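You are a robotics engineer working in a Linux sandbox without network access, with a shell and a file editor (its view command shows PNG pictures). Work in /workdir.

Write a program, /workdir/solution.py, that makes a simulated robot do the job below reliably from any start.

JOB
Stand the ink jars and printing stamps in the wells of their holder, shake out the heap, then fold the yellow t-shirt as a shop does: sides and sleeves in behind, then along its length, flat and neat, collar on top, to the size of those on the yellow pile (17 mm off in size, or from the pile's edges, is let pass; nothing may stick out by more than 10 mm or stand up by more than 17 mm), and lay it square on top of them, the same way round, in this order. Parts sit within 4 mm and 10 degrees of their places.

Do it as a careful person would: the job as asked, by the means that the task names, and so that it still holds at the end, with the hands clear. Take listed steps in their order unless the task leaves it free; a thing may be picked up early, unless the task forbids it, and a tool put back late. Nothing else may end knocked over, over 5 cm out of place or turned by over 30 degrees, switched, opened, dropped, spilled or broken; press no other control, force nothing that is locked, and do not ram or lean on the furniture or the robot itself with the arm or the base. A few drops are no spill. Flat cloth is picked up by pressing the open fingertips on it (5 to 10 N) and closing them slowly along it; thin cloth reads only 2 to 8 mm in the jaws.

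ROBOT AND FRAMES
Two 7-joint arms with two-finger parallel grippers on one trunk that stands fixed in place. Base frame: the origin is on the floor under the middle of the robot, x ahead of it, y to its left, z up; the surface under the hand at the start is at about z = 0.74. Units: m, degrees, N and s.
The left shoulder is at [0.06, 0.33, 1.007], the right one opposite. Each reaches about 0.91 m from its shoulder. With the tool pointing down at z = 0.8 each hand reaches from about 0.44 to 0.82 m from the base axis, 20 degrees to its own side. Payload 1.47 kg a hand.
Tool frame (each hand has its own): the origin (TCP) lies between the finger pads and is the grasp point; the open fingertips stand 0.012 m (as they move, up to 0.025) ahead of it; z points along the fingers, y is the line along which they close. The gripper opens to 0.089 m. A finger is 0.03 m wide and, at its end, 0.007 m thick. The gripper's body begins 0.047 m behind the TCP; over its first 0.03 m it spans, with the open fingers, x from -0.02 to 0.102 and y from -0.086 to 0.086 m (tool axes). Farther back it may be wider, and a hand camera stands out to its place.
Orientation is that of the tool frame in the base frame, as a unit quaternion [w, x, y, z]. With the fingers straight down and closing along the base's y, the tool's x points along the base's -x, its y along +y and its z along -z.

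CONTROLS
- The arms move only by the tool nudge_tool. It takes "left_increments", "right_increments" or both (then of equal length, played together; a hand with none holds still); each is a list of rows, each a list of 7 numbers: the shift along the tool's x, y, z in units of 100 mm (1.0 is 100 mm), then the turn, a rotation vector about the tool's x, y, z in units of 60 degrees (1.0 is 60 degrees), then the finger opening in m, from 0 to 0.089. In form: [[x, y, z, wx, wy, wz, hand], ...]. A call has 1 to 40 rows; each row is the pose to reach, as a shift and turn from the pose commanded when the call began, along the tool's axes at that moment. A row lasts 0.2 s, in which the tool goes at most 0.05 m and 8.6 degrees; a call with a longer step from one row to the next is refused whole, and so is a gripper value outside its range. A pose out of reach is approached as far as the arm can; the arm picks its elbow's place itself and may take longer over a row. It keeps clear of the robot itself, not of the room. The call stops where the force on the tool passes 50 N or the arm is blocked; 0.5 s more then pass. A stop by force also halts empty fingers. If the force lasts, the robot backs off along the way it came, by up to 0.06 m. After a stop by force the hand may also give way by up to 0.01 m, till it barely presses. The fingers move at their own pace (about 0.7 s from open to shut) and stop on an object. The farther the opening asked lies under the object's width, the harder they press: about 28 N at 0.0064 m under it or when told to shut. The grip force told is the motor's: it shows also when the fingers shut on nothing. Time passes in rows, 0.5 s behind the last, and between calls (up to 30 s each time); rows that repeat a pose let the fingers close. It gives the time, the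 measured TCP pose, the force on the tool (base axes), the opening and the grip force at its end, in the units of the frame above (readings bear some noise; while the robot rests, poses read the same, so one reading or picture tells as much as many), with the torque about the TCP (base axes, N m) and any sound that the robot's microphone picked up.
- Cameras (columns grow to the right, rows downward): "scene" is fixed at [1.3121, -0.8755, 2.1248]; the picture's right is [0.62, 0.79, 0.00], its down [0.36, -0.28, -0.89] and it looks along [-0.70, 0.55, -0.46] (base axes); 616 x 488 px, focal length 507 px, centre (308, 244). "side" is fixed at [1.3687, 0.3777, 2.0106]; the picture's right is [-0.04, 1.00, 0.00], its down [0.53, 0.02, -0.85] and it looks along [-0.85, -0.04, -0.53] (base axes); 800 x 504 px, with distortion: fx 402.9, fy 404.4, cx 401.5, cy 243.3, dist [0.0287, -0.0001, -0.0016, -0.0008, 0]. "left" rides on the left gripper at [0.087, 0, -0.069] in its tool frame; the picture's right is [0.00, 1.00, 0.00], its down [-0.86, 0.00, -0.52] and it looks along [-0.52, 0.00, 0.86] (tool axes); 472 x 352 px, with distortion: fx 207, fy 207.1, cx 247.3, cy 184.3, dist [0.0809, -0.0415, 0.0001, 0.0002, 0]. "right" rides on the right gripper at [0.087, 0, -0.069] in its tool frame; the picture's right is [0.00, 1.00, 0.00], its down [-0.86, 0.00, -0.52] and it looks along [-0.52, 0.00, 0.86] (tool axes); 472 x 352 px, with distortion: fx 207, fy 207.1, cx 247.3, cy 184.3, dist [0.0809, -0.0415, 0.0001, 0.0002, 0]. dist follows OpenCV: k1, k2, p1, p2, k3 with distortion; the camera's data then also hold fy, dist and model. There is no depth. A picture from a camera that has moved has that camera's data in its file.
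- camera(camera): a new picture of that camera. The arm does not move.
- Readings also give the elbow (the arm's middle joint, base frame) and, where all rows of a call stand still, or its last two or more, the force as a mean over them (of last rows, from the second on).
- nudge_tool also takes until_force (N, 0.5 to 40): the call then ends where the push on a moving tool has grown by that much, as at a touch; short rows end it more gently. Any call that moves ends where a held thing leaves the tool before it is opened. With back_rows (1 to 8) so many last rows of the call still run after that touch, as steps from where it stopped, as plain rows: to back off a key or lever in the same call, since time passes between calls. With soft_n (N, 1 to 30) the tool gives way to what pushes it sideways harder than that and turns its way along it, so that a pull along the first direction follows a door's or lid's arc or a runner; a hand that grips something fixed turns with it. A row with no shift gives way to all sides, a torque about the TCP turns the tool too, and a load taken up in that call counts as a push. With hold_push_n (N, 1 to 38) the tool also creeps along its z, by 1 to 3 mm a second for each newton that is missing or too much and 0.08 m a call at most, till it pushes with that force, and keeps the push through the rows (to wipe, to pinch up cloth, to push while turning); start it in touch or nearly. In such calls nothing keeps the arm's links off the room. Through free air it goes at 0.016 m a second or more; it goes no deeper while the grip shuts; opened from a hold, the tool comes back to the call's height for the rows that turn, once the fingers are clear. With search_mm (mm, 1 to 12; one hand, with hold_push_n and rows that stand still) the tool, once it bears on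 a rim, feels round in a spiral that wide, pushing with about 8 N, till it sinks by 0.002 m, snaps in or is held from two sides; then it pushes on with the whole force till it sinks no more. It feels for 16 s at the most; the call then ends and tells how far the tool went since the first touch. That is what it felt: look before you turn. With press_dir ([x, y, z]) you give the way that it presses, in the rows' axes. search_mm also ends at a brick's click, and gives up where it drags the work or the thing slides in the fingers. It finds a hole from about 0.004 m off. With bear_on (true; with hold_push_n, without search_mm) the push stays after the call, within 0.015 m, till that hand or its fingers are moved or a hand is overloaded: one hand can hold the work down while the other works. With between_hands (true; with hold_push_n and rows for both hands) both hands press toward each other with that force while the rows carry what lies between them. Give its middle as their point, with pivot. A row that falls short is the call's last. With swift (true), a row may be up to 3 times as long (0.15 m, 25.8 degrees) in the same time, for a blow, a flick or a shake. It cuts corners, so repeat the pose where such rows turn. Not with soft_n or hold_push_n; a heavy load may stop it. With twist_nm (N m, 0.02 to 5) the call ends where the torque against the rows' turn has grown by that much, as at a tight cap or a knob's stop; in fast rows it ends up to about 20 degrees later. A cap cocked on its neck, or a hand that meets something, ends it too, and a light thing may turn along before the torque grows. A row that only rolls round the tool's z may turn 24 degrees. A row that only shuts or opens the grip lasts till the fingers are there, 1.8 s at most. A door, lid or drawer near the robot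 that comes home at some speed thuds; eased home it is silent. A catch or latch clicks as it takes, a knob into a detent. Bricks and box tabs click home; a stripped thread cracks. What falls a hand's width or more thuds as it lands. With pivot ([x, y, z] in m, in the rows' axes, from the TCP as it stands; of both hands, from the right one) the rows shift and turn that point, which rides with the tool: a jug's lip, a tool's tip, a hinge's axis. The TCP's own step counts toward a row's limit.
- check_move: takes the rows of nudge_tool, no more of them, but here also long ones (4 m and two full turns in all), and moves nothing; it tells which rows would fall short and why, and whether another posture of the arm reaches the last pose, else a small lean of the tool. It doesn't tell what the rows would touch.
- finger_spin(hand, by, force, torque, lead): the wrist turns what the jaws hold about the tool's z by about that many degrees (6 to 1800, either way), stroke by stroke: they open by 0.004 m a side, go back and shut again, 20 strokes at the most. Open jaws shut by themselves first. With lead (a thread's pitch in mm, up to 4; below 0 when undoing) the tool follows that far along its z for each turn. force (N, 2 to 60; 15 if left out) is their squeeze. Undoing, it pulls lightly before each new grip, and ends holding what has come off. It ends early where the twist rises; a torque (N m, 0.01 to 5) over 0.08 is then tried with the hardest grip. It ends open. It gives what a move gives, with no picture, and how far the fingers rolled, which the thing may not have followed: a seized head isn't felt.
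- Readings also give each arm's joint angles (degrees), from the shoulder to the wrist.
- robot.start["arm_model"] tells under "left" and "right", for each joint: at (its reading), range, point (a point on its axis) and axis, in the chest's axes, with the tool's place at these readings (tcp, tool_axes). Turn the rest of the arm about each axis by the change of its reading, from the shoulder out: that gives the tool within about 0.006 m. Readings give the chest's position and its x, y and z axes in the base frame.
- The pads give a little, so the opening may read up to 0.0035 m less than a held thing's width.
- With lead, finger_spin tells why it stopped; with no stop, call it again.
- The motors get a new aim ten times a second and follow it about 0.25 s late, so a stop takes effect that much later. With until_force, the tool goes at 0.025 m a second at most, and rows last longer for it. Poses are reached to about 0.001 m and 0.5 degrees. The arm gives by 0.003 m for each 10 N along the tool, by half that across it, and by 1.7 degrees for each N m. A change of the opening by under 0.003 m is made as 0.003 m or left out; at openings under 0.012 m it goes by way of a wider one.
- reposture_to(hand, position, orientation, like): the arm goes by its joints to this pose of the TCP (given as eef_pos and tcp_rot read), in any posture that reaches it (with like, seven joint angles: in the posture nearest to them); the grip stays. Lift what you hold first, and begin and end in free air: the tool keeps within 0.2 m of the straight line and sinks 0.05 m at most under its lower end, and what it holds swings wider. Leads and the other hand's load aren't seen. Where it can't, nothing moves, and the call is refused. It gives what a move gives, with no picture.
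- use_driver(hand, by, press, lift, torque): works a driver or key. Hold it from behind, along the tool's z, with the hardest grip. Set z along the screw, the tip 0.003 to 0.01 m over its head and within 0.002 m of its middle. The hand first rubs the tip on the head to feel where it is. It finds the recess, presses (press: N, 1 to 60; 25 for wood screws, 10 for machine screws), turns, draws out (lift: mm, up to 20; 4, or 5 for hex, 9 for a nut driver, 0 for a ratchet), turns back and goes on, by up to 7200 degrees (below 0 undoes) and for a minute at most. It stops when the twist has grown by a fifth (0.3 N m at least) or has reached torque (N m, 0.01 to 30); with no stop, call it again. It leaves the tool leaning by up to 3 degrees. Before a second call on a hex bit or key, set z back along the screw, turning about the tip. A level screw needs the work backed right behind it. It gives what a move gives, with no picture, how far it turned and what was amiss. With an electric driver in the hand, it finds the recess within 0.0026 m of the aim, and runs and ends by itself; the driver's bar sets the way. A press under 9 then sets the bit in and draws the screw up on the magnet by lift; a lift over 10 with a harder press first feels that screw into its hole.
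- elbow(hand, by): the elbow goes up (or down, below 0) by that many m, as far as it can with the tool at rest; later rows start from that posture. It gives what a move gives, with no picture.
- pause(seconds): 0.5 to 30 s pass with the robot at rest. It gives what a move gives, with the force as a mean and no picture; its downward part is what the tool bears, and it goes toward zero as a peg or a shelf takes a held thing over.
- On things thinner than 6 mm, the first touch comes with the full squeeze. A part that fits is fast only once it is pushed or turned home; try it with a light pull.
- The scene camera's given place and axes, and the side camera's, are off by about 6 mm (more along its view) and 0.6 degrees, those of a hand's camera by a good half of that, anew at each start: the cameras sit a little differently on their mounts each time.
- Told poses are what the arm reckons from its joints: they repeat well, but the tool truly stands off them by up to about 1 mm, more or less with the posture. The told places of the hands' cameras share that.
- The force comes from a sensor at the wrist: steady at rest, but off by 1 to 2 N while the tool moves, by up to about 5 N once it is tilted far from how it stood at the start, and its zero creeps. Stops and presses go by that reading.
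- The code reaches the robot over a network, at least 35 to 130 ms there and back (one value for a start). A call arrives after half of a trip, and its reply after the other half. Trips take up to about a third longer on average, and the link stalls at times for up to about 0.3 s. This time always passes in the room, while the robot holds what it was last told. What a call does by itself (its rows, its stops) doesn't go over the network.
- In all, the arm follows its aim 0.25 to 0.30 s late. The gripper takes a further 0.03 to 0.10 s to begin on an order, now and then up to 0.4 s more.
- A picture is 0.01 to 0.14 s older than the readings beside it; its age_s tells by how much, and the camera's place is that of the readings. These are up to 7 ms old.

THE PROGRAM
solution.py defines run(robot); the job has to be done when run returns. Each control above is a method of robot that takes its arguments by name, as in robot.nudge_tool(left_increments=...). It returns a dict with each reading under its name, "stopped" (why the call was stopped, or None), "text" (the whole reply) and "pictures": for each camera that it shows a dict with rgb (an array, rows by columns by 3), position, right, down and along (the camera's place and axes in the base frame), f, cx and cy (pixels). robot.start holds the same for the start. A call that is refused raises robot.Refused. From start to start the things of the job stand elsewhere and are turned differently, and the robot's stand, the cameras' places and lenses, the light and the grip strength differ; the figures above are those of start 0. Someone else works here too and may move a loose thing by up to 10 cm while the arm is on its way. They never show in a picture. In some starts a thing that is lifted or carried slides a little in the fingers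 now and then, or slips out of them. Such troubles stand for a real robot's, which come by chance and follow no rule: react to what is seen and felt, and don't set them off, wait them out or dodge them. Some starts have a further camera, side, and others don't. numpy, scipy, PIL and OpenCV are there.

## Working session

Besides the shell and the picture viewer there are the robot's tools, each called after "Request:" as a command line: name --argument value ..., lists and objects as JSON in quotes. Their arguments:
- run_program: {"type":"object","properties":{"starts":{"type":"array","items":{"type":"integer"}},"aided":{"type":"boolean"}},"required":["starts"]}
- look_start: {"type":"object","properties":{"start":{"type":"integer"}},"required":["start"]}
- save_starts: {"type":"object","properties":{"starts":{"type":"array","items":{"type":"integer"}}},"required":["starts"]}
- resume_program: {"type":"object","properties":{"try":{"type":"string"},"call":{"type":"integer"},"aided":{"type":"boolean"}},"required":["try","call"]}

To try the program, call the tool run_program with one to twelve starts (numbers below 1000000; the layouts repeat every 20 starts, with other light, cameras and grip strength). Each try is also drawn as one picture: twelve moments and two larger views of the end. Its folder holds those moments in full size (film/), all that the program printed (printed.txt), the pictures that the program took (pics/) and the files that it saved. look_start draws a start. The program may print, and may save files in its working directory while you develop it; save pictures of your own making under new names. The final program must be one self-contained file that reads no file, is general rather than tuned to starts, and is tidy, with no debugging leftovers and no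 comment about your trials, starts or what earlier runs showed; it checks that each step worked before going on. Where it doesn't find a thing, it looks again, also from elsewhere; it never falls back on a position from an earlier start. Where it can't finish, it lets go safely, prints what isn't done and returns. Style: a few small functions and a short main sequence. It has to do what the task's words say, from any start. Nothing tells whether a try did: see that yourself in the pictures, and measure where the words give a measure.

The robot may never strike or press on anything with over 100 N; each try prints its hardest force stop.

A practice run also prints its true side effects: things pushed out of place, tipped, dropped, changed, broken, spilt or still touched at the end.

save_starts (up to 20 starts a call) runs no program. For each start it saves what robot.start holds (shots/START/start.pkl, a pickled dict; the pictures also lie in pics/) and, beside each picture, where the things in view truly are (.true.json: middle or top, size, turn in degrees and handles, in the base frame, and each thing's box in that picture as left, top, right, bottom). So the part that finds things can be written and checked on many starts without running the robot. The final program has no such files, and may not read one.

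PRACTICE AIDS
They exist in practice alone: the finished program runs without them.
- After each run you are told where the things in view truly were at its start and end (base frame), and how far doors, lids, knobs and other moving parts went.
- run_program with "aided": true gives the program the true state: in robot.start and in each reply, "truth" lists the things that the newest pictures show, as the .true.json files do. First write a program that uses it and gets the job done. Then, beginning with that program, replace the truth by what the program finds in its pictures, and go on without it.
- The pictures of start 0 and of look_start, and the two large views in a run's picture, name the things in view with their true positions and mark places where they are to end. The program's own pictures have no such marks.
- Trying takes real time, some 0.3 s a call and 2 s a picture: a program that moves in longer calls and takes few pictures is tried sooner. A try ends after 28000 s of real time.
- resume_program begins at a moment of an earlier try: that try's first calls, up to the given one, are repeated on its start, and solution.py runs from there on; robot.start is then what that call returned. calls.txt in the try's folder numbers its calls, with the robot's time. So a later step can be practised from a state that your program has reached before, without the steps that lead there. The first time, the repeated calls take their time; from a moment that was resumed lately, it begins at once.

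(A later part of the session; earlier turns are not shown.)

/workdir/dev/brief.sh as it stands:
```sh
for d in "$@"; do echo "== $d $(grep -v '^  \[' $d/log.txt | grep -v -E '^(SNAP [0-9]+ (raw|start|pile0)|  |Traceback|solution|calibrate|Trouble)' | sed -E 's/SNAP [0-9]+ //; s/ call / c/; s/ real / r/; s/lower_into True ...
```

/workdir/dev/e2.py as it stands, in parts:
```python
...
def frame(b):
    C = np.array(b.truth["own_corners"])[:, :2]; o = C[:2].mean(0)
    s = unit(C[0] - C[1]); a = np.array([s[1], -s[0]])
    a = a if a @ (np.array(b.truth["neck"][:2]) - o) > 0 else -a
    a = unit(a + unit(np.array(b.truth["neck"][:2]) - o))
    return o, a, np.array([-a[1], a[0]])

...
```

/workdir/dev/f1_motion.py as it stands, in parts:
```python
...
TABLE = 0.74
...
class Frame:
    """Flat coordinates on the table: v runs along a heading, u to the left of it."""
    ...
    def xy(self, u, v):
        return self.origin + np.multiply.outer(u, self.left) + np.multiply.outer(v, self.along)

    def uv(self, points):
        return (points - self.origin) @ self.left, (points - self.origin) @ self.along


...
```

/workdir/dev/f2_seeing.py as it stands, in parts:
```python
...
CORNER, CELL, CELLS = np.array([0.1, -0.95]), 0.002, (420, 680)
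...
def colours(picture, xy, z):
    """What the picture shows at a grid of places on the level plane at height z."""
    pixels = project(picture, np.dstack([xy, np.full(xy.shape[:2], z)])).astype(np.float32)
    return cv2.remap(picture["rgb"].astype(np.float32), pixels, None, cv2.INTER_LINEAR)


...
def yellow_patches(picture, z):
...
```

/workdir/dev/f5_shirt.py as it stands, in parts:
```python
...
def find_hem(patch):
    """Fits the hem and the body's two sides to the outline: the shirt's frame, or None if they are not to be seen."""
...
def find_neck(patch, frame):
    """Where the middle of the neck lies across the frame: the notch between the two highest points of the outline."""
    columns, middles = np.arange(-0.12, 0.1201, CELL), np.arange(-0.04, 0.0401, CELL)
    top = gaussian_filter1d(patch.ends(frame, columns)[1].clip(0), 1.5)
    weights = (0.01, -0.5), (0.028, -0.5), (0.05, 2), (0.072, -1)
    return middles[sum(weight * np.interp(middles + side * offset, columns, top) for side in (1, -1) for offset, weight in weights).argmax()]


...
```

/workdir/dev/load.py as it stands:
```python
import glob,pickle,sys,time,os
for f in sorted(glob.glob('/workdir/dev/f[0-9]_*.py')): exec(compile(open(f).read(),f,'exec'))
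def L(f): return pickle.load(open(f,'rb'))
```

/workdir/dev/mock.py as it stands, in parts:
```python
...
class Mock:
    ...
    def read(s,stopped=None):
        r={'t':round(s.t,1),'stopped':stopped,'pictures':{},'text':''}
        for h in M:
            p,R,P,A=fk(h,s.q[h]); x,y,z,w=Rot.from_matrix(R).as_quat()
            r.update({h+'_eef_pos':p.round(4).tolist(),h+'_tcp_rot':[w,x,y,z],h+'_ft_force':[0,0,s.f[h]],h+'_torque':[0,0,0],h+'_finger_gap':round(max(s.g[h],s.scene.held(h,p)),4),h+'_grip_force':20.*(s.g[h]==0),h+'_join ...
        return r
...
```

```bash
cd /workdir/runs; for s in 16 7 14 18 10 6; do echo == $s; grep -B4 "TROUBLE fold_onto" 018_start$s/log.txt | grep -v TEXT | sed -E 's/ T\[[^]]*\]//g' | cut -c1-230; done; cd ../dev; python3 meas.py ../runs/018_*/shot_*_S.pkl; python3 meas.py ../runs/018_*/shot_*_P2.pkl; sh brief.sh ../runs/018_start0
```

```text
== 16
  [107 32s t=248.4 ] L[0.575,-0.2469,1.0508] g0.0073 F[0.2,-1.0,0.2] q[33,48,29,48,-18,60,-16] R[0.6341,-0.4042,1.0489] g0.0065 F[-0.2,0.1,-0.5] q[-19,29,9,65,8,94,60]
  [108 61s t=253.6 ] L[0.3426,-0.3366,0.8214] g0.0073 F[0.6,-0.2,0.5] q[69,54,10,66,-48,58,30] R[0.3984,-0.4883,0.8218] g0.0065 F[0.7,-0.2,-0.4] q[-35,-2,-4,150,54,42,-13]
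  [109 22s t=255.8 ] L[0.3376,-0.3385,0.826] g0.0299 F[0.3,0.0,0.2] q[56,60,38,64,-70,70,35] R[0.3881,-0.4918,0.8284] g0.0304 F[0.4,0.0,0.0] q[-36,-4,-5,151,52,43,-12]
TROUBLE fold_onto_pile 109 an arm fell short of its goal
== 7
  [83 41s t=182.9 ] L[0.4567,0.0394,1.0463] g0.0073 F[-0.4,-0.9,-0.5] q[-5,-3,35,108,15,69,-69] R[0.4419,-0.1217,1.0463] g0.0076 F[0.0,0.8,0.3] q[15,-14,7,121,15,68,112]
  [84 38s t=187.1 ] L[0.5128,-0.2488,1.0498] g0.0073 F[0.1,-0.7,-0.2] q[38,46,29,47,-20,72,-2] R[0.591,-0.3917,1.0498] g0.0073 F[-0.4,0.6,0.0] q[-4,20,-11,77,15,93,46]
  [85 53s t=192.2 ] L[0.3171,-0.3614,0.8331] g0.0073 F[0.2,-0.5,0.1] q[74,64,11,47,-46,70,35] R[0.385,-0.5075,0.8278] g0.0073 F[-0.3,0.9,0.6] q[-15,0,-29,145,46,49,-18]
TROUBLE fold_onto_pile 85 an arm fell short of its goal
== 14
  [85 28s t=185.5 ] L[0.4598,0.0375,1.0455] g0.007 F[0.1,-0.4,0.0] q[-7,-2,37,107,14,70,-71] R[0.4413,-0.1211,1.0453] g0.007 F[0.3,0.3,-0.1] q[15,-14,7,121,15,67,114]
  [86 25s t=188.8 ] L[0.528,-0.2457,1.0523] g0.007 F[0.3,0.2,-0.3] q[36,46,31,47,-19,70,-12] R[0.5882,-0.3968,1.0496] g0.007 F[-0.3,0.7,0.1] q[-3,18,-12,80,16,91,53]
  [87 53s t=193.8 ] L[0.332,-0.3292,0.8423] g0.0066 F[0.0,0.1,0.1] q[73,54,10,66,-55,66,35] R[0.376,-0.4819,0.8315] g0.007 F[0.4,0.3,0.0] q[-12,-5,-37,155,66,50,-34]
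TROUBLE fold_onto_pile 87 an arm fell short of its goal
== 18
  [85 26s t=201.6 ] L[0.5396,-0.2357,1.0489] g0.0068 F[0.1,-0.3,-1.2] q[35,47,30,46,-20,70,-2] R[0.6207,-0.3682,1.0505] g0.0072 F[0.1,0.5,-0.6] q[-5,27,-7,67,16,96,47]
  [86 60s t=206.9 ] L[0.3255,-0.3693,0.823] g0.0068 F[-0.2,0.3,-0.2] q[71,66,19,46,-55,70,40] R[0.4044,-0.4988,0.8214] g0.0072 F[0.5,1.0,0.3] q[-22,4,-20,142,47,51,-20]
  [87 18s t=208.5 ] L[0.3206,-0.3718,0.8269] g0.0304 F[-0.3,-0.2,-0.1] q[62,72,47,45,-82,80,44] R[0.3962,-0.5043,0.8296] g0.0304 F[0.1,0.5,0.1] q[-23,3,-20,142,45,52,-19]
TROUBLE fold_onto_pile 87 an arm fell short of its goal
== 10
  [76 2s t=174.7 ] R[0.5346,-0.3352,1.0559] g0.0887 F[0.2,0.0,0.5] q[-14,-20,12,130,7,44,-6]
SNAP 12 push call 77 0.763 t 174.7 real 754
see_pile F(0.5742,-0.3388,36.4)
  [78 4s t=177.9 ] R[0.4568,-0.1102,0.8934] g0.0887 F[0.1,0.0,-0.2] q[14,0,12,131,10,45,115]
TROUBLE fold_onto_pile 78 the left arm found no way: it found no way there; nothing moved
== 6
  [90 3s t=209.1 ] R[0.3908,-0.3841,1.0561] g0.0887 F[0.5,0.4,0.8] q[-23,-50,8,150,16,56,-23]
SNAP 13 push call 91 0.776 t 209.1 real 935
see_pile F(0.4315,-0.3865,28.3)
  [92 4s t=213.0 ] R[0.4526,-0.1124,0.8923] g0.0887 F[0.7,0.1,0.4] q[18,1,11,130,2,49,124]
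TROUBLE fold_onto_pile 92 the left arm found no way: it found no way there; nothing moved
1 R [-95 -93 -90 -90 -90 -91 -95] L [105 104 104 103  99  96  94] W [199 197 193 193 189 187 189] neck -13 hem -2 top 418 0.768 cuffs [(52, 325), (-31, 339)]
10 R [-101  -95  -92  -90  -88  -89  -89] L [89 88 89 91 89 90 90] W [189 183 181 181 177 180 180] neck -13 hem -6 top 416 0.763 cuffs [(57, 324), (-45, 336)]
12 R [-95 -91 -86 -81 -80 -85 -87] L [87 90 91 89 87 86 86] W [181 181 177 169 167 171 173] neck 5 hem -12 top 414 0.769 cuffs [(41, 338), (-79, 315)]
14 R [-95 -93 -90 -88 -90 -91 -91] L [107 102  97  94  93  92  88] W [202 195 187 183 183 183 179] neck -13 hem -7 top 406 0.766 cuffs [(43, 322), (-43, 323)]
16 R [-93 -91 -88 -87 -86 -91 -93] L [100  98 100  99  97  94  92] W [193 189 187 186 183 185 186] neck -15 hem -2 top 429 0.767 cuffs [(52, 325), (-47, 337)]
18 R [-91 -89 -90 -91 -94 -95 -91] L [95 96 96 95 93 92 90] W [186 186 186 185 187 187 182] neck -20 hem -5 top 417 0.767 cuffs [(26, 328), (-41, 334)]
2 R [-93 -89 -86 -85 -88 -91 -93] L [90 90 89 89 87 86 86] W [183 179 175 173 175 178 179] neck 5 hem -6 top 416 0.77 cuffs [(25, 334), (-77, 317)]
4 R [-97 -95 -92 -87 -90 -93 -95] L [89 92 93 93 91 92 90] W [186 187 185 179 181 185 185] neck -15 hem -10 top 412 0.767 cuffs [(24, 321), (-44, 323)]
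6 R [-93 -91 -88 -87 -84 -87 -91] L [104  80  75  77  77  76  74] W [197 171 163 163 161 163 165] neck -13 hem -2 top 415 0.776 cuffs [(26, 322), (-48, 318)]
7 R [-99 -91 -88 -87 -92 -93 -97] L [93 98 98 95 95 94 94] W [191 189 186 181 187 187 191] neck -3 hem -10 top 403 0.764 cuffs [(42, 312), (-41, 305)]
8 R [-97 -93 -94 -89 -90 -91 -93] L [107 102  97  93  93  92  90] W [203 195 191 181 182 184 183] neck -7 hem -8 top 415 0.767 cuffs [(47, 326), (-48, 327)]
1 P2 box [-106  107 -123  115] R [ -96  -96 -102 -106] L [101  98 105 103] fold [-118 -121 -122 -120 -116] top [ 98 104 104 107 102] 0.811 hem [(52, 67), (-48, 67)] cuff [(35, 43), (5, 64)]
12 P2 box [ -91  106 -118  117] R [-88 -84 -88 -91] L [ 89  92 101 105] fold [-111 -114 -117 -117 -117] top [102 108 100 100 103] 0.813 hem [(47, 92), (-49, 85)] cuff [(39, 42), (8, 48)]
2 P2 box [-106  109 -118  117] R [ -85  -90 -101 -106] L [ 92  97 105 107] fold [-109 -114 -117 -115 -115] top [ 97 105 107 103 109] 0.812 hem [(42, 93), (-63, 47)] cuff [(-1, 73), (-37, 52)]
4 P2 box [ -97  111 -112  121] R [-92 -92 -96 -96] L [ 97 101 108 111] fold [-105 -109 -107 -110 -108] top [105 117 110 121 107] 0.812 hem [(39, 75), (-57, 77)] cuff [(11, 45), (12, 69)]
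8 P2 box [ -93  110 -116  113] R [-93 -90 -89 -83] L [ 99 102 110 108] fold [-109 -113 -113 -113 -112] top [103 111 103 111 101] 0.815 hem [(60, 83), (-41, 69)] cuff [(25, 48), (-6, 51)]
== ../runs/018_start0 heap c14 0.851 r36|heap c17 0.851 r40|draw_taut 0.421|A c33 0.777 r340|find_hem (0.545,-0.212,178.6)|is_face_up True|lay_by_hem True|B c48 0.774 r523|find_hem (0.708,-0.156,188.9)|is_face_up False|draw_taut 0.411|A c64 0.772 r758|find_hem (0.337,-0.181,356.0)|is_face_up False|draw_taut 0.422|A c81 0.778 r977|find_hem (0.557,-0.202,179.5)|is_face_up False|draw_taut 0.422|A c98 0.768 r1235|find_hem (0.338,-0.178,358.0)|is_face_up False|draw_taut 0.423|A c114 0.774 r1410|find_hem (0.571,-0.206,178.1)|is_face_up False|draw_taut 0.422|<run_path>.Trouble: the shirt does not lie flat||
```

```bash
cd /workdir/dev; NOH=1 H=0.16 python3 sheet.py ../v/a.png 300 1500 ../runs/018_*/shot_*_P2.pkl / ../runs/018_*/shot_*_P3.pkl; H=0.3 python3 sheet.py ../v/b.png 250 1750 ../runs/018_start0/shot_*_{A,B,badA,badB}.pkl / ../runs/018_*/shot_*_S.pkl 2>&1 | tail -1 || true; ls ../runs/018_start0 | tr '\n' ' '
```

```text
FileNotFoundError: [Errno 2] No such file or directory: '../runs/018_start0/shot_*_badA.pkl'
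calls.txt film film.png log.txt pics printed.txt shot_001_rawstart.pkl shot_002_rawstart.pkl shot_003_rawstart.pkl shot_004_start.pkl shot_005_heap.pkl shot_006_heap.pkl shot_007_A.pkl shot_008_B.pkl shot_009_A.pkl shot_010_A.pkl shot_011_A.pkl shot_012_A.pkl solution.py 
```

View /workdir/v/a.png

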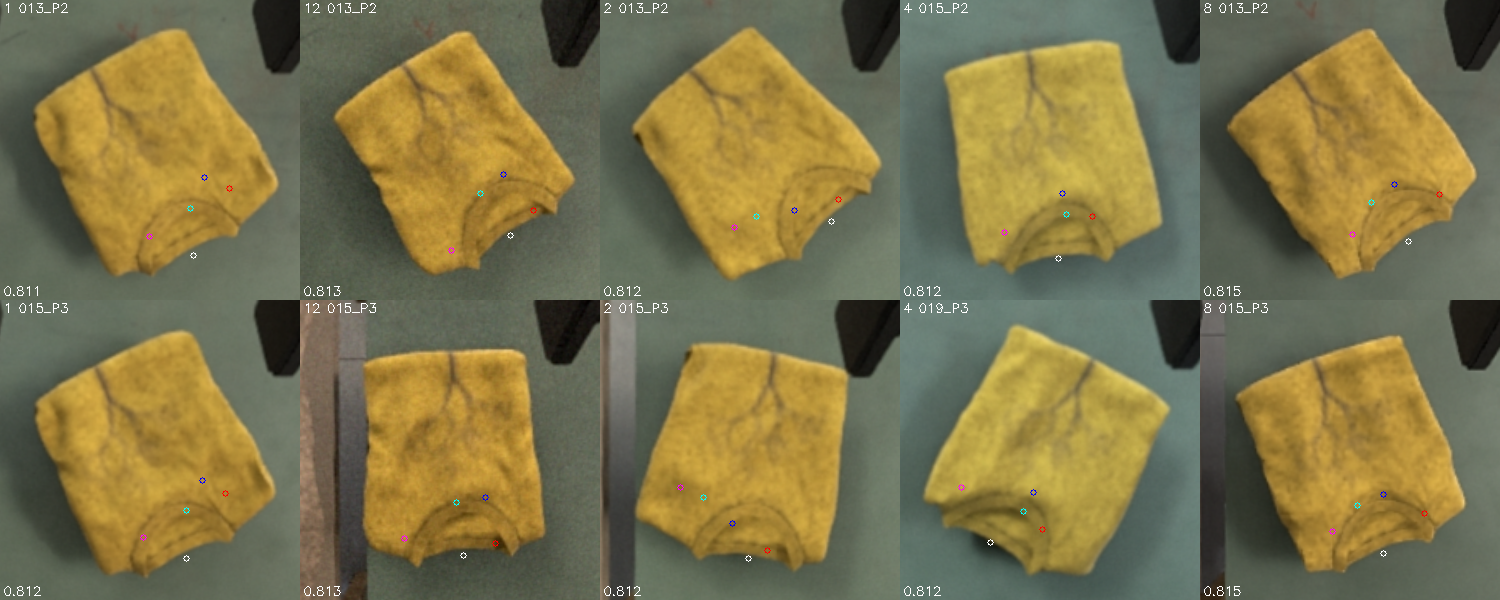

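```bash
cd /workdir/dev; H=0.27 python3 sheet.py ../v/b.png 280 1700 ../runs/018_start0/shot_*_{A,B}.pkl / ../runs/018_start{2,12,4,6,16,7}/shot_*_B.pkl / ../runs/018_start{2,12,4,6,16,7}/shot_*_S.pkl; for s in 1 12 2 4 8; do grep see_pile ../runs/018_start$s/log.txt | tr '\n' ' '; echo; done; python3 - <<'E'
exec(open('load.py').read())
I=lambda a:(1000*np.array(a)).round().astype(int).tolist()
for f in sorted(glob.glob('/workdir/runs/018_*/shot_*_B.pkl')):
    p=L(f); t=p['truth']; patch=min(yellow_patches(p,.745),key=lambda q:np.linalg.norm(q.centre-t['centre'][:2])); fr=find_hem(patch)
    print(f[18:],[I(fr.uv(np.array(c[:2]))) for c in t['own_corners']+[t['neck']]],'neck est',I(find_neck(patch,fr)))
E
```

```text
see_pile F(0.5987,-0.6456,27.6) see_pile F(0.4551,-0.3752,31.4) see_pile F(0.6009,-0.6390,26.6) 
see_pile F(0.5704,-0.7477,3.7) see_pile F(0.4599,-0.3707,31.3) see_pile F(0.5691,-0.7459,6.3) 
see_pile F(0.5830,-0.7060,-9.7) see_pile F(0.4981,-0.3445,39.0) see_pile F(0.5836,-0.7041,-13.4) 
see_pile F(0.5979,-0.6229,-26.6) see_pile F(0.6551,-0.3129,7.3) see_pile F(0.4172,-0.3476,9.0) see_pile F(0.6386,-0.2475,33.7) see_pile F(0.6044,-0.6222,-29.9) 
see_pile F(0.6582,-0.6915,21.1) see_pile F(0.4856,-0.3514,33.7) see_pile F(0.6564,-0.6815,19.2) 
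start0/shot_008_B.pkl [[-120, 23], [149, 10], [190, 282], [-196, 278], [-6, 387]] neck est -6
start1/shot_009_B.pkl [[162, 6], [-154, -2], [-180, 289], [207, 308], [-4, 402]] neck est 0
start10/shot_008_B.pkl [[161, 0], [-131, 19], [-204, 296], [179, 303], [-13, 393]] neck est -4
start12/shot_008_B.pkl [[158, 5], [-140, -8], [-187, 282], [189, 307], [-19, 385]] neck est -22
start14/shot_008_B.pkl [[162, -7], [-141, -2], [-185, 294], [176, 308], [-5, 390]] neck est -2
start16/shot_009_B.pkl [[144, -4], [-150, 1], [-189, 294], [163, 315], [-2, 409]] neck est -6
start18/shot_008_B.pkl [[152, -5], [-160, 2], [-186, 294], [178, 285], [-5, 406]] neck est -2
start2/shot_008_B.pkl [[156, -7], [-153, 12], [-195, 301], [176, 311], [-17, 387]] neck est -22
start4/shot_008_B.pkl [[162, 6], [-154, -10], [-192, 296], [183, 301], [-18, 395]] neck est -16
start4/shot_009_B.pkl [[161, 0], [-153, -11], [-199, 303], [174, 305], [-10, 403]] neck est -8
start6/shot_009_B.pkl [[162, 3], [-153, 19], [-209, 303], [187, 294], [-2, 399]] neck est -4
start7/shot_008_B.pkl [[140, -9], [-146, 7], [-189, 288], [164, 302], [-19, 383]] neck est -18
start8/shot_008_B.pkl [[148, -3], [-145, 11], [-188, 290], [180, 306], [-20, 399]] neck est -16
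```

View /workdir/v/b.png

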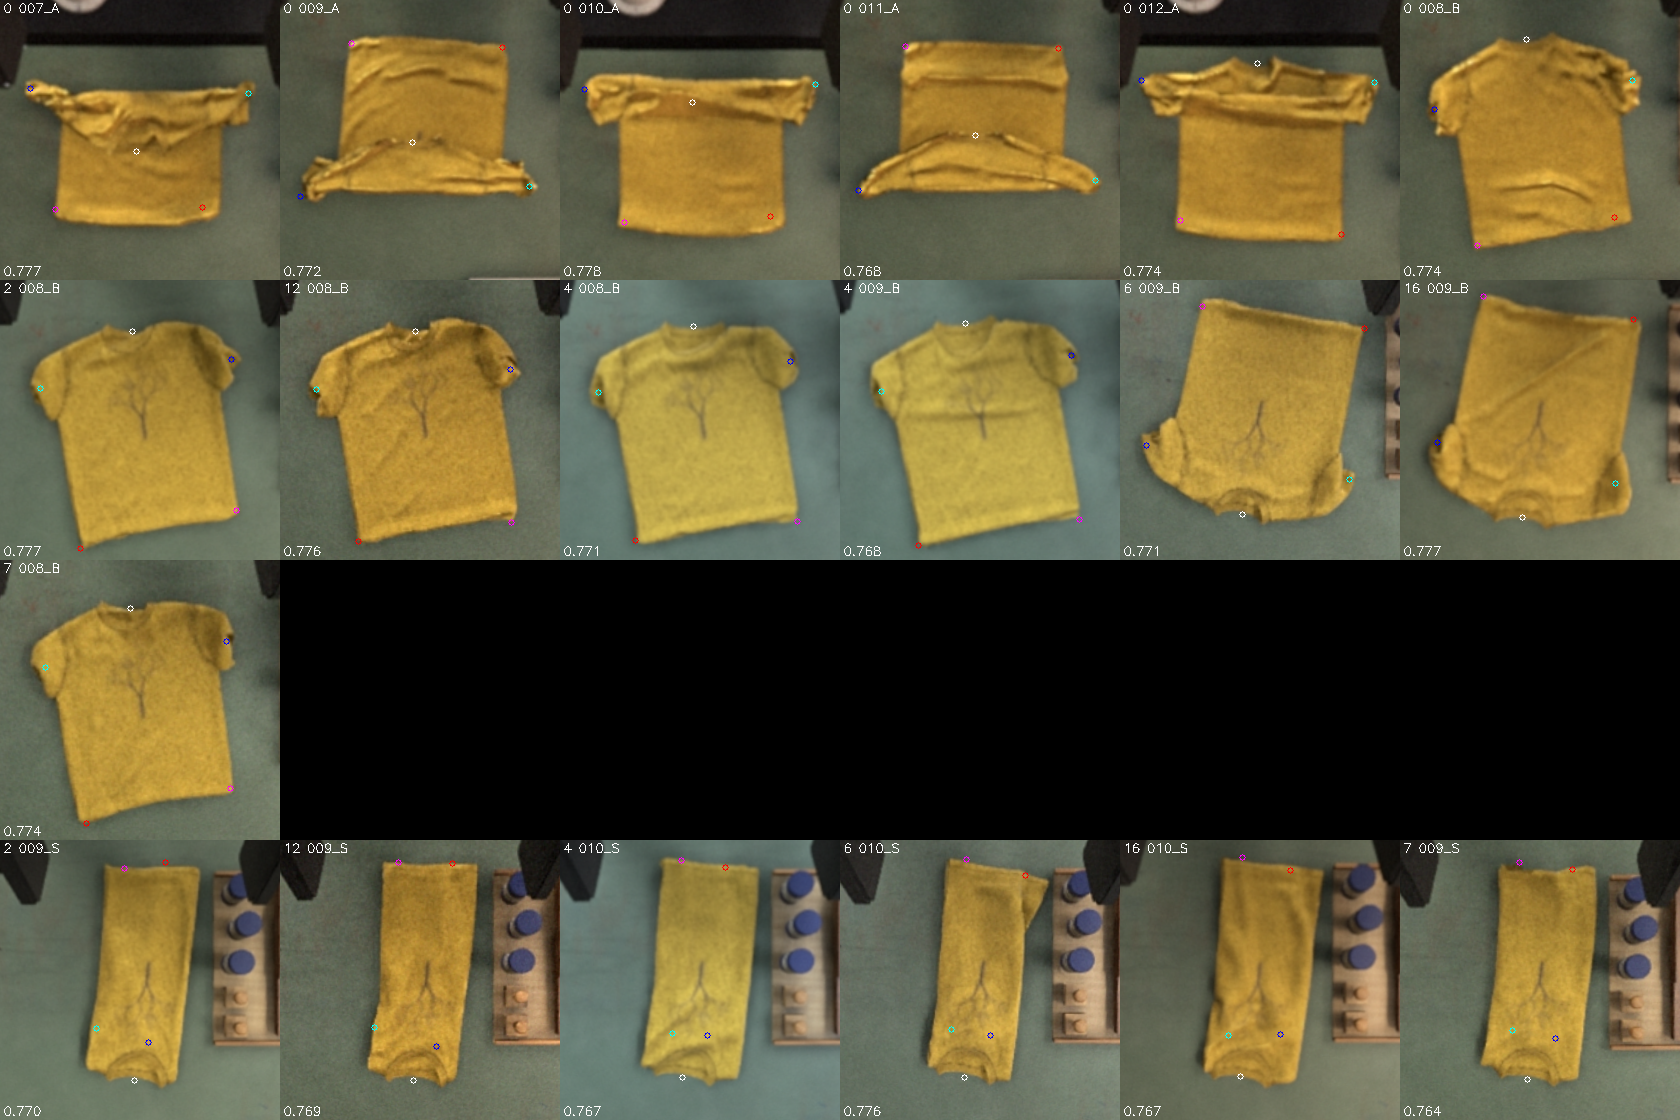

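```bash
cd /workdir/runs; for s in 6 16 12; do grep -B12 "SNAP [0-9]* S " 018_start$s/log.txt | head -8 | sed -E 's/ T\[[^]]*\]//g; s/ q\[[^]]*\]//g' | cut -c1-200; echo; done; cd ../dev; python3 - <<'E'
exec(open('load.py').read())
def score(picture, frame, v0=.17, v1=.25, n=17):
    u, v = np.meshgrid(np.arange(-0.026, 0.0261, CELL), np.arange(v0, v1, CELL))
    red, green, blue = cv2.GaussianBlur(colours(picture, frame.xy(u, v), TABLE + 0.007), (0, 0), 0.8).transpose(2, 0, 1)
    y = cv2.blur((red - blue) / (red + green + blue + 1), (1, n))[n//2:-(n//2)]
    return (1 - y[:, 5:-5] / np.minimum(y[:, :-10], y[:, 10:]).clip(0.05)).max()
R={}
for f in sorted(glob.glob('/workdir/runs/01[5678]_*/shot_*_[AB].pkl')):
    p=L(f); t=p.get('truth')
    if not t: continue
    patch=min(yellow_patches(p,.745),key=lambda q:np.linalg.norm(q.centre-t['centre'][:2])); fr=find_hem(patch)
    if fr is None: print('nohem',f); continue
    up=fr.uv(np.array(t['own_corners'][0][:2]))[0]>0
    R.setdefault((f[-5],bool(up)),[]).append(int(1000*score(p,fr)))
for k in R: print(k,sorted(R[k]))
for f in sorted(glob.glob('/workdir/runs/018_*/shot_*_P[23].pkl')):
    t=L(f)['truth']; c=np.array(t['corners'])[:,:2]; print(f[18:],(1000*np.linalg.norm(c-np.roll(c,1,0),axis=1)).round(),t['top_z'])
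E
python3 meas.py ../runs/018_start{8,12}/shot_*_P3.pkl
```

```text
  [68 7s t=161.7 ] L[0.2908,-0.2099,0.7675] g0.0388 F[-0.1,1.3,4.9] R[0.6405,-0.2631,0.7662] g0.0384 F[-0.7,0.0,5.1]
  [69 11s t=163.2 ] L[0.2911,-0.2102,0.7674] g0.0377 F[0.1,0.4,6.3] R[0.6411,-0.2631,0.7663] g0.0384 F[-1.2,-0.1,6.6]
  [70 20s t=165.1 ] L[0.2919,-0.2047,0.7684] g0.0044 F[0.2,-1.7,5.8] R[0.6425,-0.2579,0.767] g0.0041 F[0.3,-1.2,5.1]
  [71 41s t=169.9 ] L[0.2867,-0.1137,1.1309] g0.0037 F[0.5,-0.2,-0.6] R[0.6263,-0.1595,1.1322] g0.0041 F[0.8,0.0,0.0]
  [72 10s t=171.2 ] L[0.2801,-0.1142,1.1368] g0.0037 F[0.7,-0.2,-0.3] R[0.6316,-0.1616,1.1364] g0.0041 F[0.2,0.2,-0.3]
draw_taut 0.3508
  [73 51s t=178.6 ] L[0.2835,-0.1091,0.7792] g0.0037 F[0.6,0.2,0.3] R[0.632,-0.1434,0.7792] g0.0041 F[0.5,0.7,0.1]
  [74 11s t=180.1 ] L[0.2819,-0.1206,0.8088] g0.0299 F[0.1,-0.1,0.1] R[0.6299,-0.1559,0.8079] g0.0296 F[0.5,0.0,0.3]

  [69 6s t=158.9 ] L[0.2818,-0.2128,0.7673] g0.0385 F[0.4,0.7,5.4] R[0.6486,-0.2663,0.7656] g0.038 F[-1.0,-0.5,4.3]
  [70 6s t=159.7 ] L[0.2821,-0.2129,0.7672] g0.0385 F[-0.5,0.7,6.9] R[0.649,-0.2664,0.7657] g0.038 F[-1.1,-0.6,5.0]
  [71 19s t=161.7 ] L[0.2831,-0.2069,0.7676] g0.0036 F[1.0,-1.0,5.0] R[0.6501,-0.261,0.7662] g0.0044 F[0.4,-1.6,4.3]
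  [72 38s t=166.4 ] L[0.2856,-0.1139,1.1325] g0.0036 F[0.9,0.0,-0.2] R[0.6427,-0.1616,1.1328] g0.0039 F[0.5,-0.7,0.0]
  [73 7s t=167.4 ] L[0.2784,-0.1157,1.1363] g0.0036 F[0.7,0.3,0.0] R[0.6471,-0.1632,1.1346] g0.0039 F[0.4,-0.4,-0.2]
draw_taut 0.3685
  [74 50s t=174.8 ] L[0.2823,-0.1077,0.7792] g0.0036 F[0.5,0.0,0.3] R[0.6495,-0.1462,0.7805] g0.0039 F[0.5,-0.6,-0.2]
  [75 8s t=177.0 ] L[0.2813,-0.1191,0.8082] g0.0304 F[0.5,0.3,0.2] R[0.648,-0.1578,0.8098] g0.0304 F[0.3,-0.6,0.0]

  [54 7s t=119.2 ] L[0.6591,-0.0645,0.7678] g0.0387 F[-0.7,0.2,4.5] R[0.3035,-0.1169,0.7667] g0.0387 F[-1.3,-1.1,7.2]
  [55 7s t=120.0 ] L[0.6593,-0.0647,0.7677] g0.0387 F[-1.0,0.4,5.5] R[0.3035,-0.1168,0.7667] g0.0387 F[-1.3,-1.2,7.1]
  [56 17s t=122.0 ] L[0.6607,-0.0696,0.768] g0.0035 F[-0.8,1.2,5.3] R[0.3049,-0.1226,0.7672] g0.0035 F[0.5,1.2,4.7]
  [57 53s t=128.0 ] L[0.2869,-0.1146,1.1327] g0.0035 F[0.0,0.1,-0.4] R[0.6348,-0.1628,1.1308] g0.0032 F[0.0,0.0,-0.3]
  [58 7s t=129.0 ] L[0.2791,-0.1149,1.136] g0.0035 F[0.3,0.0,-0.3] R[0.6395,-0.1617,1.1366] g0.0032 F[-0.3,-0.1,0.0]
draw_taut 0.3595
  [59 60s t=136.4 ] L[0.2823,-0.1079,0.7787] g0.0035 F[0.1,0.1,0.2] R[0.6392,-0.1456,0.779] g0.0032 F[0.1,0.0,0.0]
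  [60 13s t=137.8 ] L[0.2805,-0.1198,0.8087] g0.0301 F[-0.1,-0.2,0.0] R[0.6376,-0.1577,0.8088] g0.0304 F[-0.1,0.2,0.0]

('A', False) [12, 13, 13, 14, 14, 14, 15, 15, 16, 18, 20, 21, 21, 23, 24, 24, 26, 31, 31, 33, 41, 65]
('B', True) [11, 24, 47, 57, 62, 64, 64, 64, 69, 70, 70, 74, 74, 74, 75, 77, 78, 79, 82, 82, 83, 83, 83, 85, 85, 86, 87, 88, 88, 89, 91, 94, 94, 96, 101, 102, 102, 104, 106, 106, 107, 108, 109, 116, 127, 130, 133, 134, 135, 140, 142, 143, 144, 144, 145, 145, 149, 149, 153, 157]
('A', True) [31, 34, 52, 62, 64, 65, 68, 72, 72, 74, 77, 78, 78, 78, 78, 79, 80, 82, 87, 87, 88, 89, 90, 94, 95, 97, 98, 105, 113, 116, 120, 122, 125, 125, 126, 128, 138, 148, 152]
('B', False) [12, 14, 15]
start1/shot_013_P2.pkl [183. 205. 210. 207.] 0.811
start1/shot_015_P3.pkl [183. 206. 209. 207.] 0.812
start12/shot_013_P2.pkl [169. 202. 186. 207.] 0.813
start12/shot_015_P3.pkl [170. 202. 187. 206.] 0.813
start2/shot_013_P2.pkl [172. 202. 209. 209.] 0.812
start2/shot_015_P3.pkl [204. 208. 208. 173.] 0.812
start4/shot_015_P2.pkl [189. 205. 208. 201.] 0.812
start4/shot_019_P3.pkl [207. 203. 197. 189.] 0.812
start8/shot_013_P2.pkl [191. 207. 196. 199.] 0.815
start8/shot_015_P3.pkl [192. 207. 193. 199.] 0.815
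8 P3 box [ -92  109 -114  114] R [-91 -89 -90 -84] L [100 103 109 105] fold [-108 -112 -112 -113 -111] top [105 111 104 112 101] 0.815 hem [(59, 84), (-41, 69)] cuff [(24, 50), (-6, 52)]
12 P3 box [ -93  103 -118  114] R [-90 -87 -90 -93] L [ 88  91 100 103] fold [-112 -116 -117 -118 -118] top [100 106  99  98 100] 0.813 hem [(47, 92), (-49, 84)] cuff [(38, 43), (7, 47)]
```

```bash
cd /workdir/runs; grep -A40 "SNAP [0-9]* P2" 018_start4/log.txt | head -24 | cut -c1-200; cd ../dev; python3 - <<'E'
exec(open('load.py').read())
for s in (4,16,7,14,18,10,6,1,2,8,12):
  print(s,end=' ')
  for f in sorted(glob.glob(f'/workdir/runs/018_start{s}/shot_*pile0.pkl')[-1:]+glob.glob(f'/workdir/runs/018_start{s}/shot_*push.pkl')):
    p=L(f); q=sorted([q for q in p['all'] if 'folded' in q['name']],key=lambda q:-q['centre'][2])
    if len(q)==2: print(q[0]['centre'][:2],q[0]['yaw']+90,'low',(1000*np.array(Frame(q[0]['centre'][:2],q[0]['yaw']+90).uv(np.array(q[1]['centre'][:2])))).round(),q[1]['yaw']-q[0]['yaw'],end=' | ')
  print()
E
grep -h way_in ../runs/018_start{4,16,7,14,18,10,6,1,2,8,12}/log.txt | tr '\n' ' '
```

```text
SNAP 15 P2 call 117 0.812 t 275.9 real 1234
  [118 4s t=279.5 ] R[0.2699,-0.3694,0.8946] g0.0889 F[0.0,-0.5,-0.2] T[0.08,-0.01,0.01] q[-32,-66,18,174,24,66,139]
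  [119 53s t=285.7 ] R[0.5254,-0.3281,0.7616] g0.0889 F[-1.7,-0.7,1.0] T[0.03,-0.09,0.02] q[-12,17,11,140,-5,11,149]
  [120 4s t=287.3 ] R[0.5065,-0.3299,0.899] g0.0889 F[-0.1,-0.5,-0.1] T[0.08,-0.02,0.01] q[-14,-6,14,140,5,35,142]
  [121 1s t=288.3 ] R[0.5066,-0.33,0.8988] g0.0889 F[-0.2,-0.5,0.1] T[0.07,-0.03,0.0] q[-14,-6,14,140,5,35,142]
  [122 3s t=291.8 ] R[0.6098,-0.3124,1.0564] g0.0889 F[-0.2,-0.9,-0.2] T[0.12,-0.05,0.04] q[-23,-5,24,116,2,43,0]
SNAP 16 push call 123 0.812 t 291.8 real 1300
  [124 1s t=292.9 ] R[0.6098,-0.3124,1.0565] g0.0889 F[-0.2,-0.8,-0.3] T[0.12,-0.04,0.04] q[-23,-5,24,116,2,43,1]
  [125 2s t=294.6 ] R[0.5881,-0.2486,1.0563] g0.0889 F[-0.2,-0.9,-0.2] T[0.13,-0.03,0.06] q[-26,-9,34,119,2,43,8]
SNAP 17 push call 126 0.812 t 294.6 real 1304
see_pile F(0.6386,-0.2475,33.7)
  [127 3s t=297.3 ] R[0.5863,-0.1258,0.8945] g0.0889 F[0.0,0.1,0.0] T[0.0,0.0,-0.01] q[11,22,16,102,-21,57,-86]
  [128 68s t=305.3 ] R[0.6682,-0.5342,0.7565] g0.0889 F[0.1,0.5,-0.2] T[-0.07,0.01,0.0] q[-14,50,-2,78,-12,55,-71]
  [129 6s t=306.7 ] R[0.6772,-0.5169,0.893] g0.0889 F[0.3,0.6,-1.3] T[-0.11,0.07,-0.01] q[-12,41,-1,71,-11,71,-72]
  [130 1s t=307.7 ] R[0.6781,-0.5173,0.8964] g0.0889 F[0.2,0.0,-0.1] T[0.0,0.03,-0.02] q[-12,41,-1,70,-12,71,-72]
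  [131 2s t=309.4 ] R[0.5525,-0.6225,1.0561] g0.0889 F[-0.4,-0.8,-0.2] T[0.11,-0.04,0.05] q[-58,3,23,106,17,51,-43]
SNAP 18 push call 132 0.812 t 309.4 real 1385
see_pile F(0.6044,-0.6222,-29.9)
  [133 1s t=310.5 ] R[0.5529,-0.6221,1.0564] g0.0889 F[-0.4,-0.9,0.0] T[0.12,-0.05,0.04] q[-58,3,23,107,17,51,-43]
  [134 1s t=311.4 ] R[0.569,-0.5816,1.0561] g0.0889 F[0.3,-0.6,-0.5] T[0.11,0.01,0.03] q[-55,1,25,109,16,49,-38]
  [136 1s t=312.5 ] R[0.5701,-0.6619,1.0574] g0.0889 F[-0.2,-0.3,0.0] T[0.06,-0.05,0.03] q[-62,11,27,97,12,53,-42]
SNAP 19 P3 call 137 0.812 t 312.5 real 1390
4 [0.596, -0.623] -28.0 low [ 7. -6.] -3.0 | 
16 [0.69, -0.718] -16.0 low [ 2. -3.] -2.0 | [0.695, -0.298] 17.0 low [1. 4.] -1.0 | [0.466, -0.379] 19.0 low [1. 9.] -1.0 | 
7 [0.451, -0.678] -16.0 low [ 2. -3.] -2.0 | [0.421, -0.396] 29.0 low [-5. -6.] -2.0 | 
14 [0.476, -0.648] 4.0 low [5. 1.] -2.0 | [0.419, -0.38] 21.0 low [-1. -5.] 0.0 | 
18 [0.486, -0.72] -18.0 low [ 4. -3.] -2.0 | [0.451, -0.383] 31.0 low [-4. -6.] -2.0 | 
10 [0.645, -0.7] -13.0 low [ 1. -2.] -3.0 | [0.572, -0.34] 36.0 low [-3. -2.] -1.0 | 
6 [0.515, -0.738] 0.0 low [ 3. -2.] -3.0 | 
1 [0.603, -0.646] 27.0 low [ 1. -4.] -2.0 | 
2 [0.583, -0.708] -10.0 low [-1. -2.] -2.0 | 
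8 [0.659, -0.695] 21.0 low [ 5. -0.] -3.0 | [0.487, -0.354] 33.0 low [-3. -3.] -1.0 | [0.657, -0.691] 19.0 low [1. 1.] -1.0 | 
12 [0.572, -0.75] 3.0 low [5. 0.] -3.0 | [0.461, -0.373] 30.0 low [-3. -4.] 0.0 | [0.571, -0.744] 1.0 low [-2.  1.] 0.0 | 
way_in (0.32,30,0.24) way_in (0.425,30,0.24) way_in (0.29,40,0.0) way_in (0.275,15,0.0) way_in (0.35,45,0.0) way_in (0.38,45,0.0) way_in (0.365,25,0.0) way_in (0.305,0,0.0) way_in (0.38,45,0.0) way_in (0.38,10,0.0) way_in (0.395,25,0.0) 
```

```bash
cd /workdir/dev; H=0.16 python3 sheet.py ../v/a.png 280 1700 ../runs/018_*/shot_*_P2.pkl; grep -h -A3 "go\b" /dev/null; grep -B6 "SNAP [0-9]* P2" ../runs/018_start8/log.txt | cut -c1-160
```

```text
  [90 2s t=211.9 ] R[0.5712,-0.3553,0.9047] g0.0296 F[0.2,0.0,-0.1] T[-0.01,0.04,0.0] q[-26,13,24,113,-6,56,-32]
  [91 39s t=221.4 ] R[0.4964,-0.3833,0.8596] g0.05 F[0.1,0.1,0.0] T[-0.03,0.02,0.0] q[-25,3,18,132,-2,44,-39]
  [92 43s t=228.6 ] R[0.3846,-0.3591,0.8597] g0.05 F[-0.1,0.3,-0.2] T[-0.06,-0.02,0.0] q[-27,-20,23,155,11,44,-47]
  [93 2s t=230.2 ] R[0.3845,-0.359,0.8922] g0.0887 F[0.2,0.1,0.3] T[-0.02,0.03,0.0] q[-26,-24,21,152,11,51,-47]
  [94 2s t=231.8 ] R[0.4502,-0.3112,1.0564] g0.0887 F[-0.2,0.5,-0.2] T[-0.08,-0.04,-0.03] q[-15,-38,15,143,13,49,-7]
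  [96 2s t=233.1 ] R[0.4504,-0.3914,1.0563] g0.0887 F[-0.3,0.1,-0.1] T[-0.03,-0.05,0.0] q[-17,-36,5,143,11,49,-18]
SNAP 13 P2 call 97 0.815 t 233.1 real 1102
```

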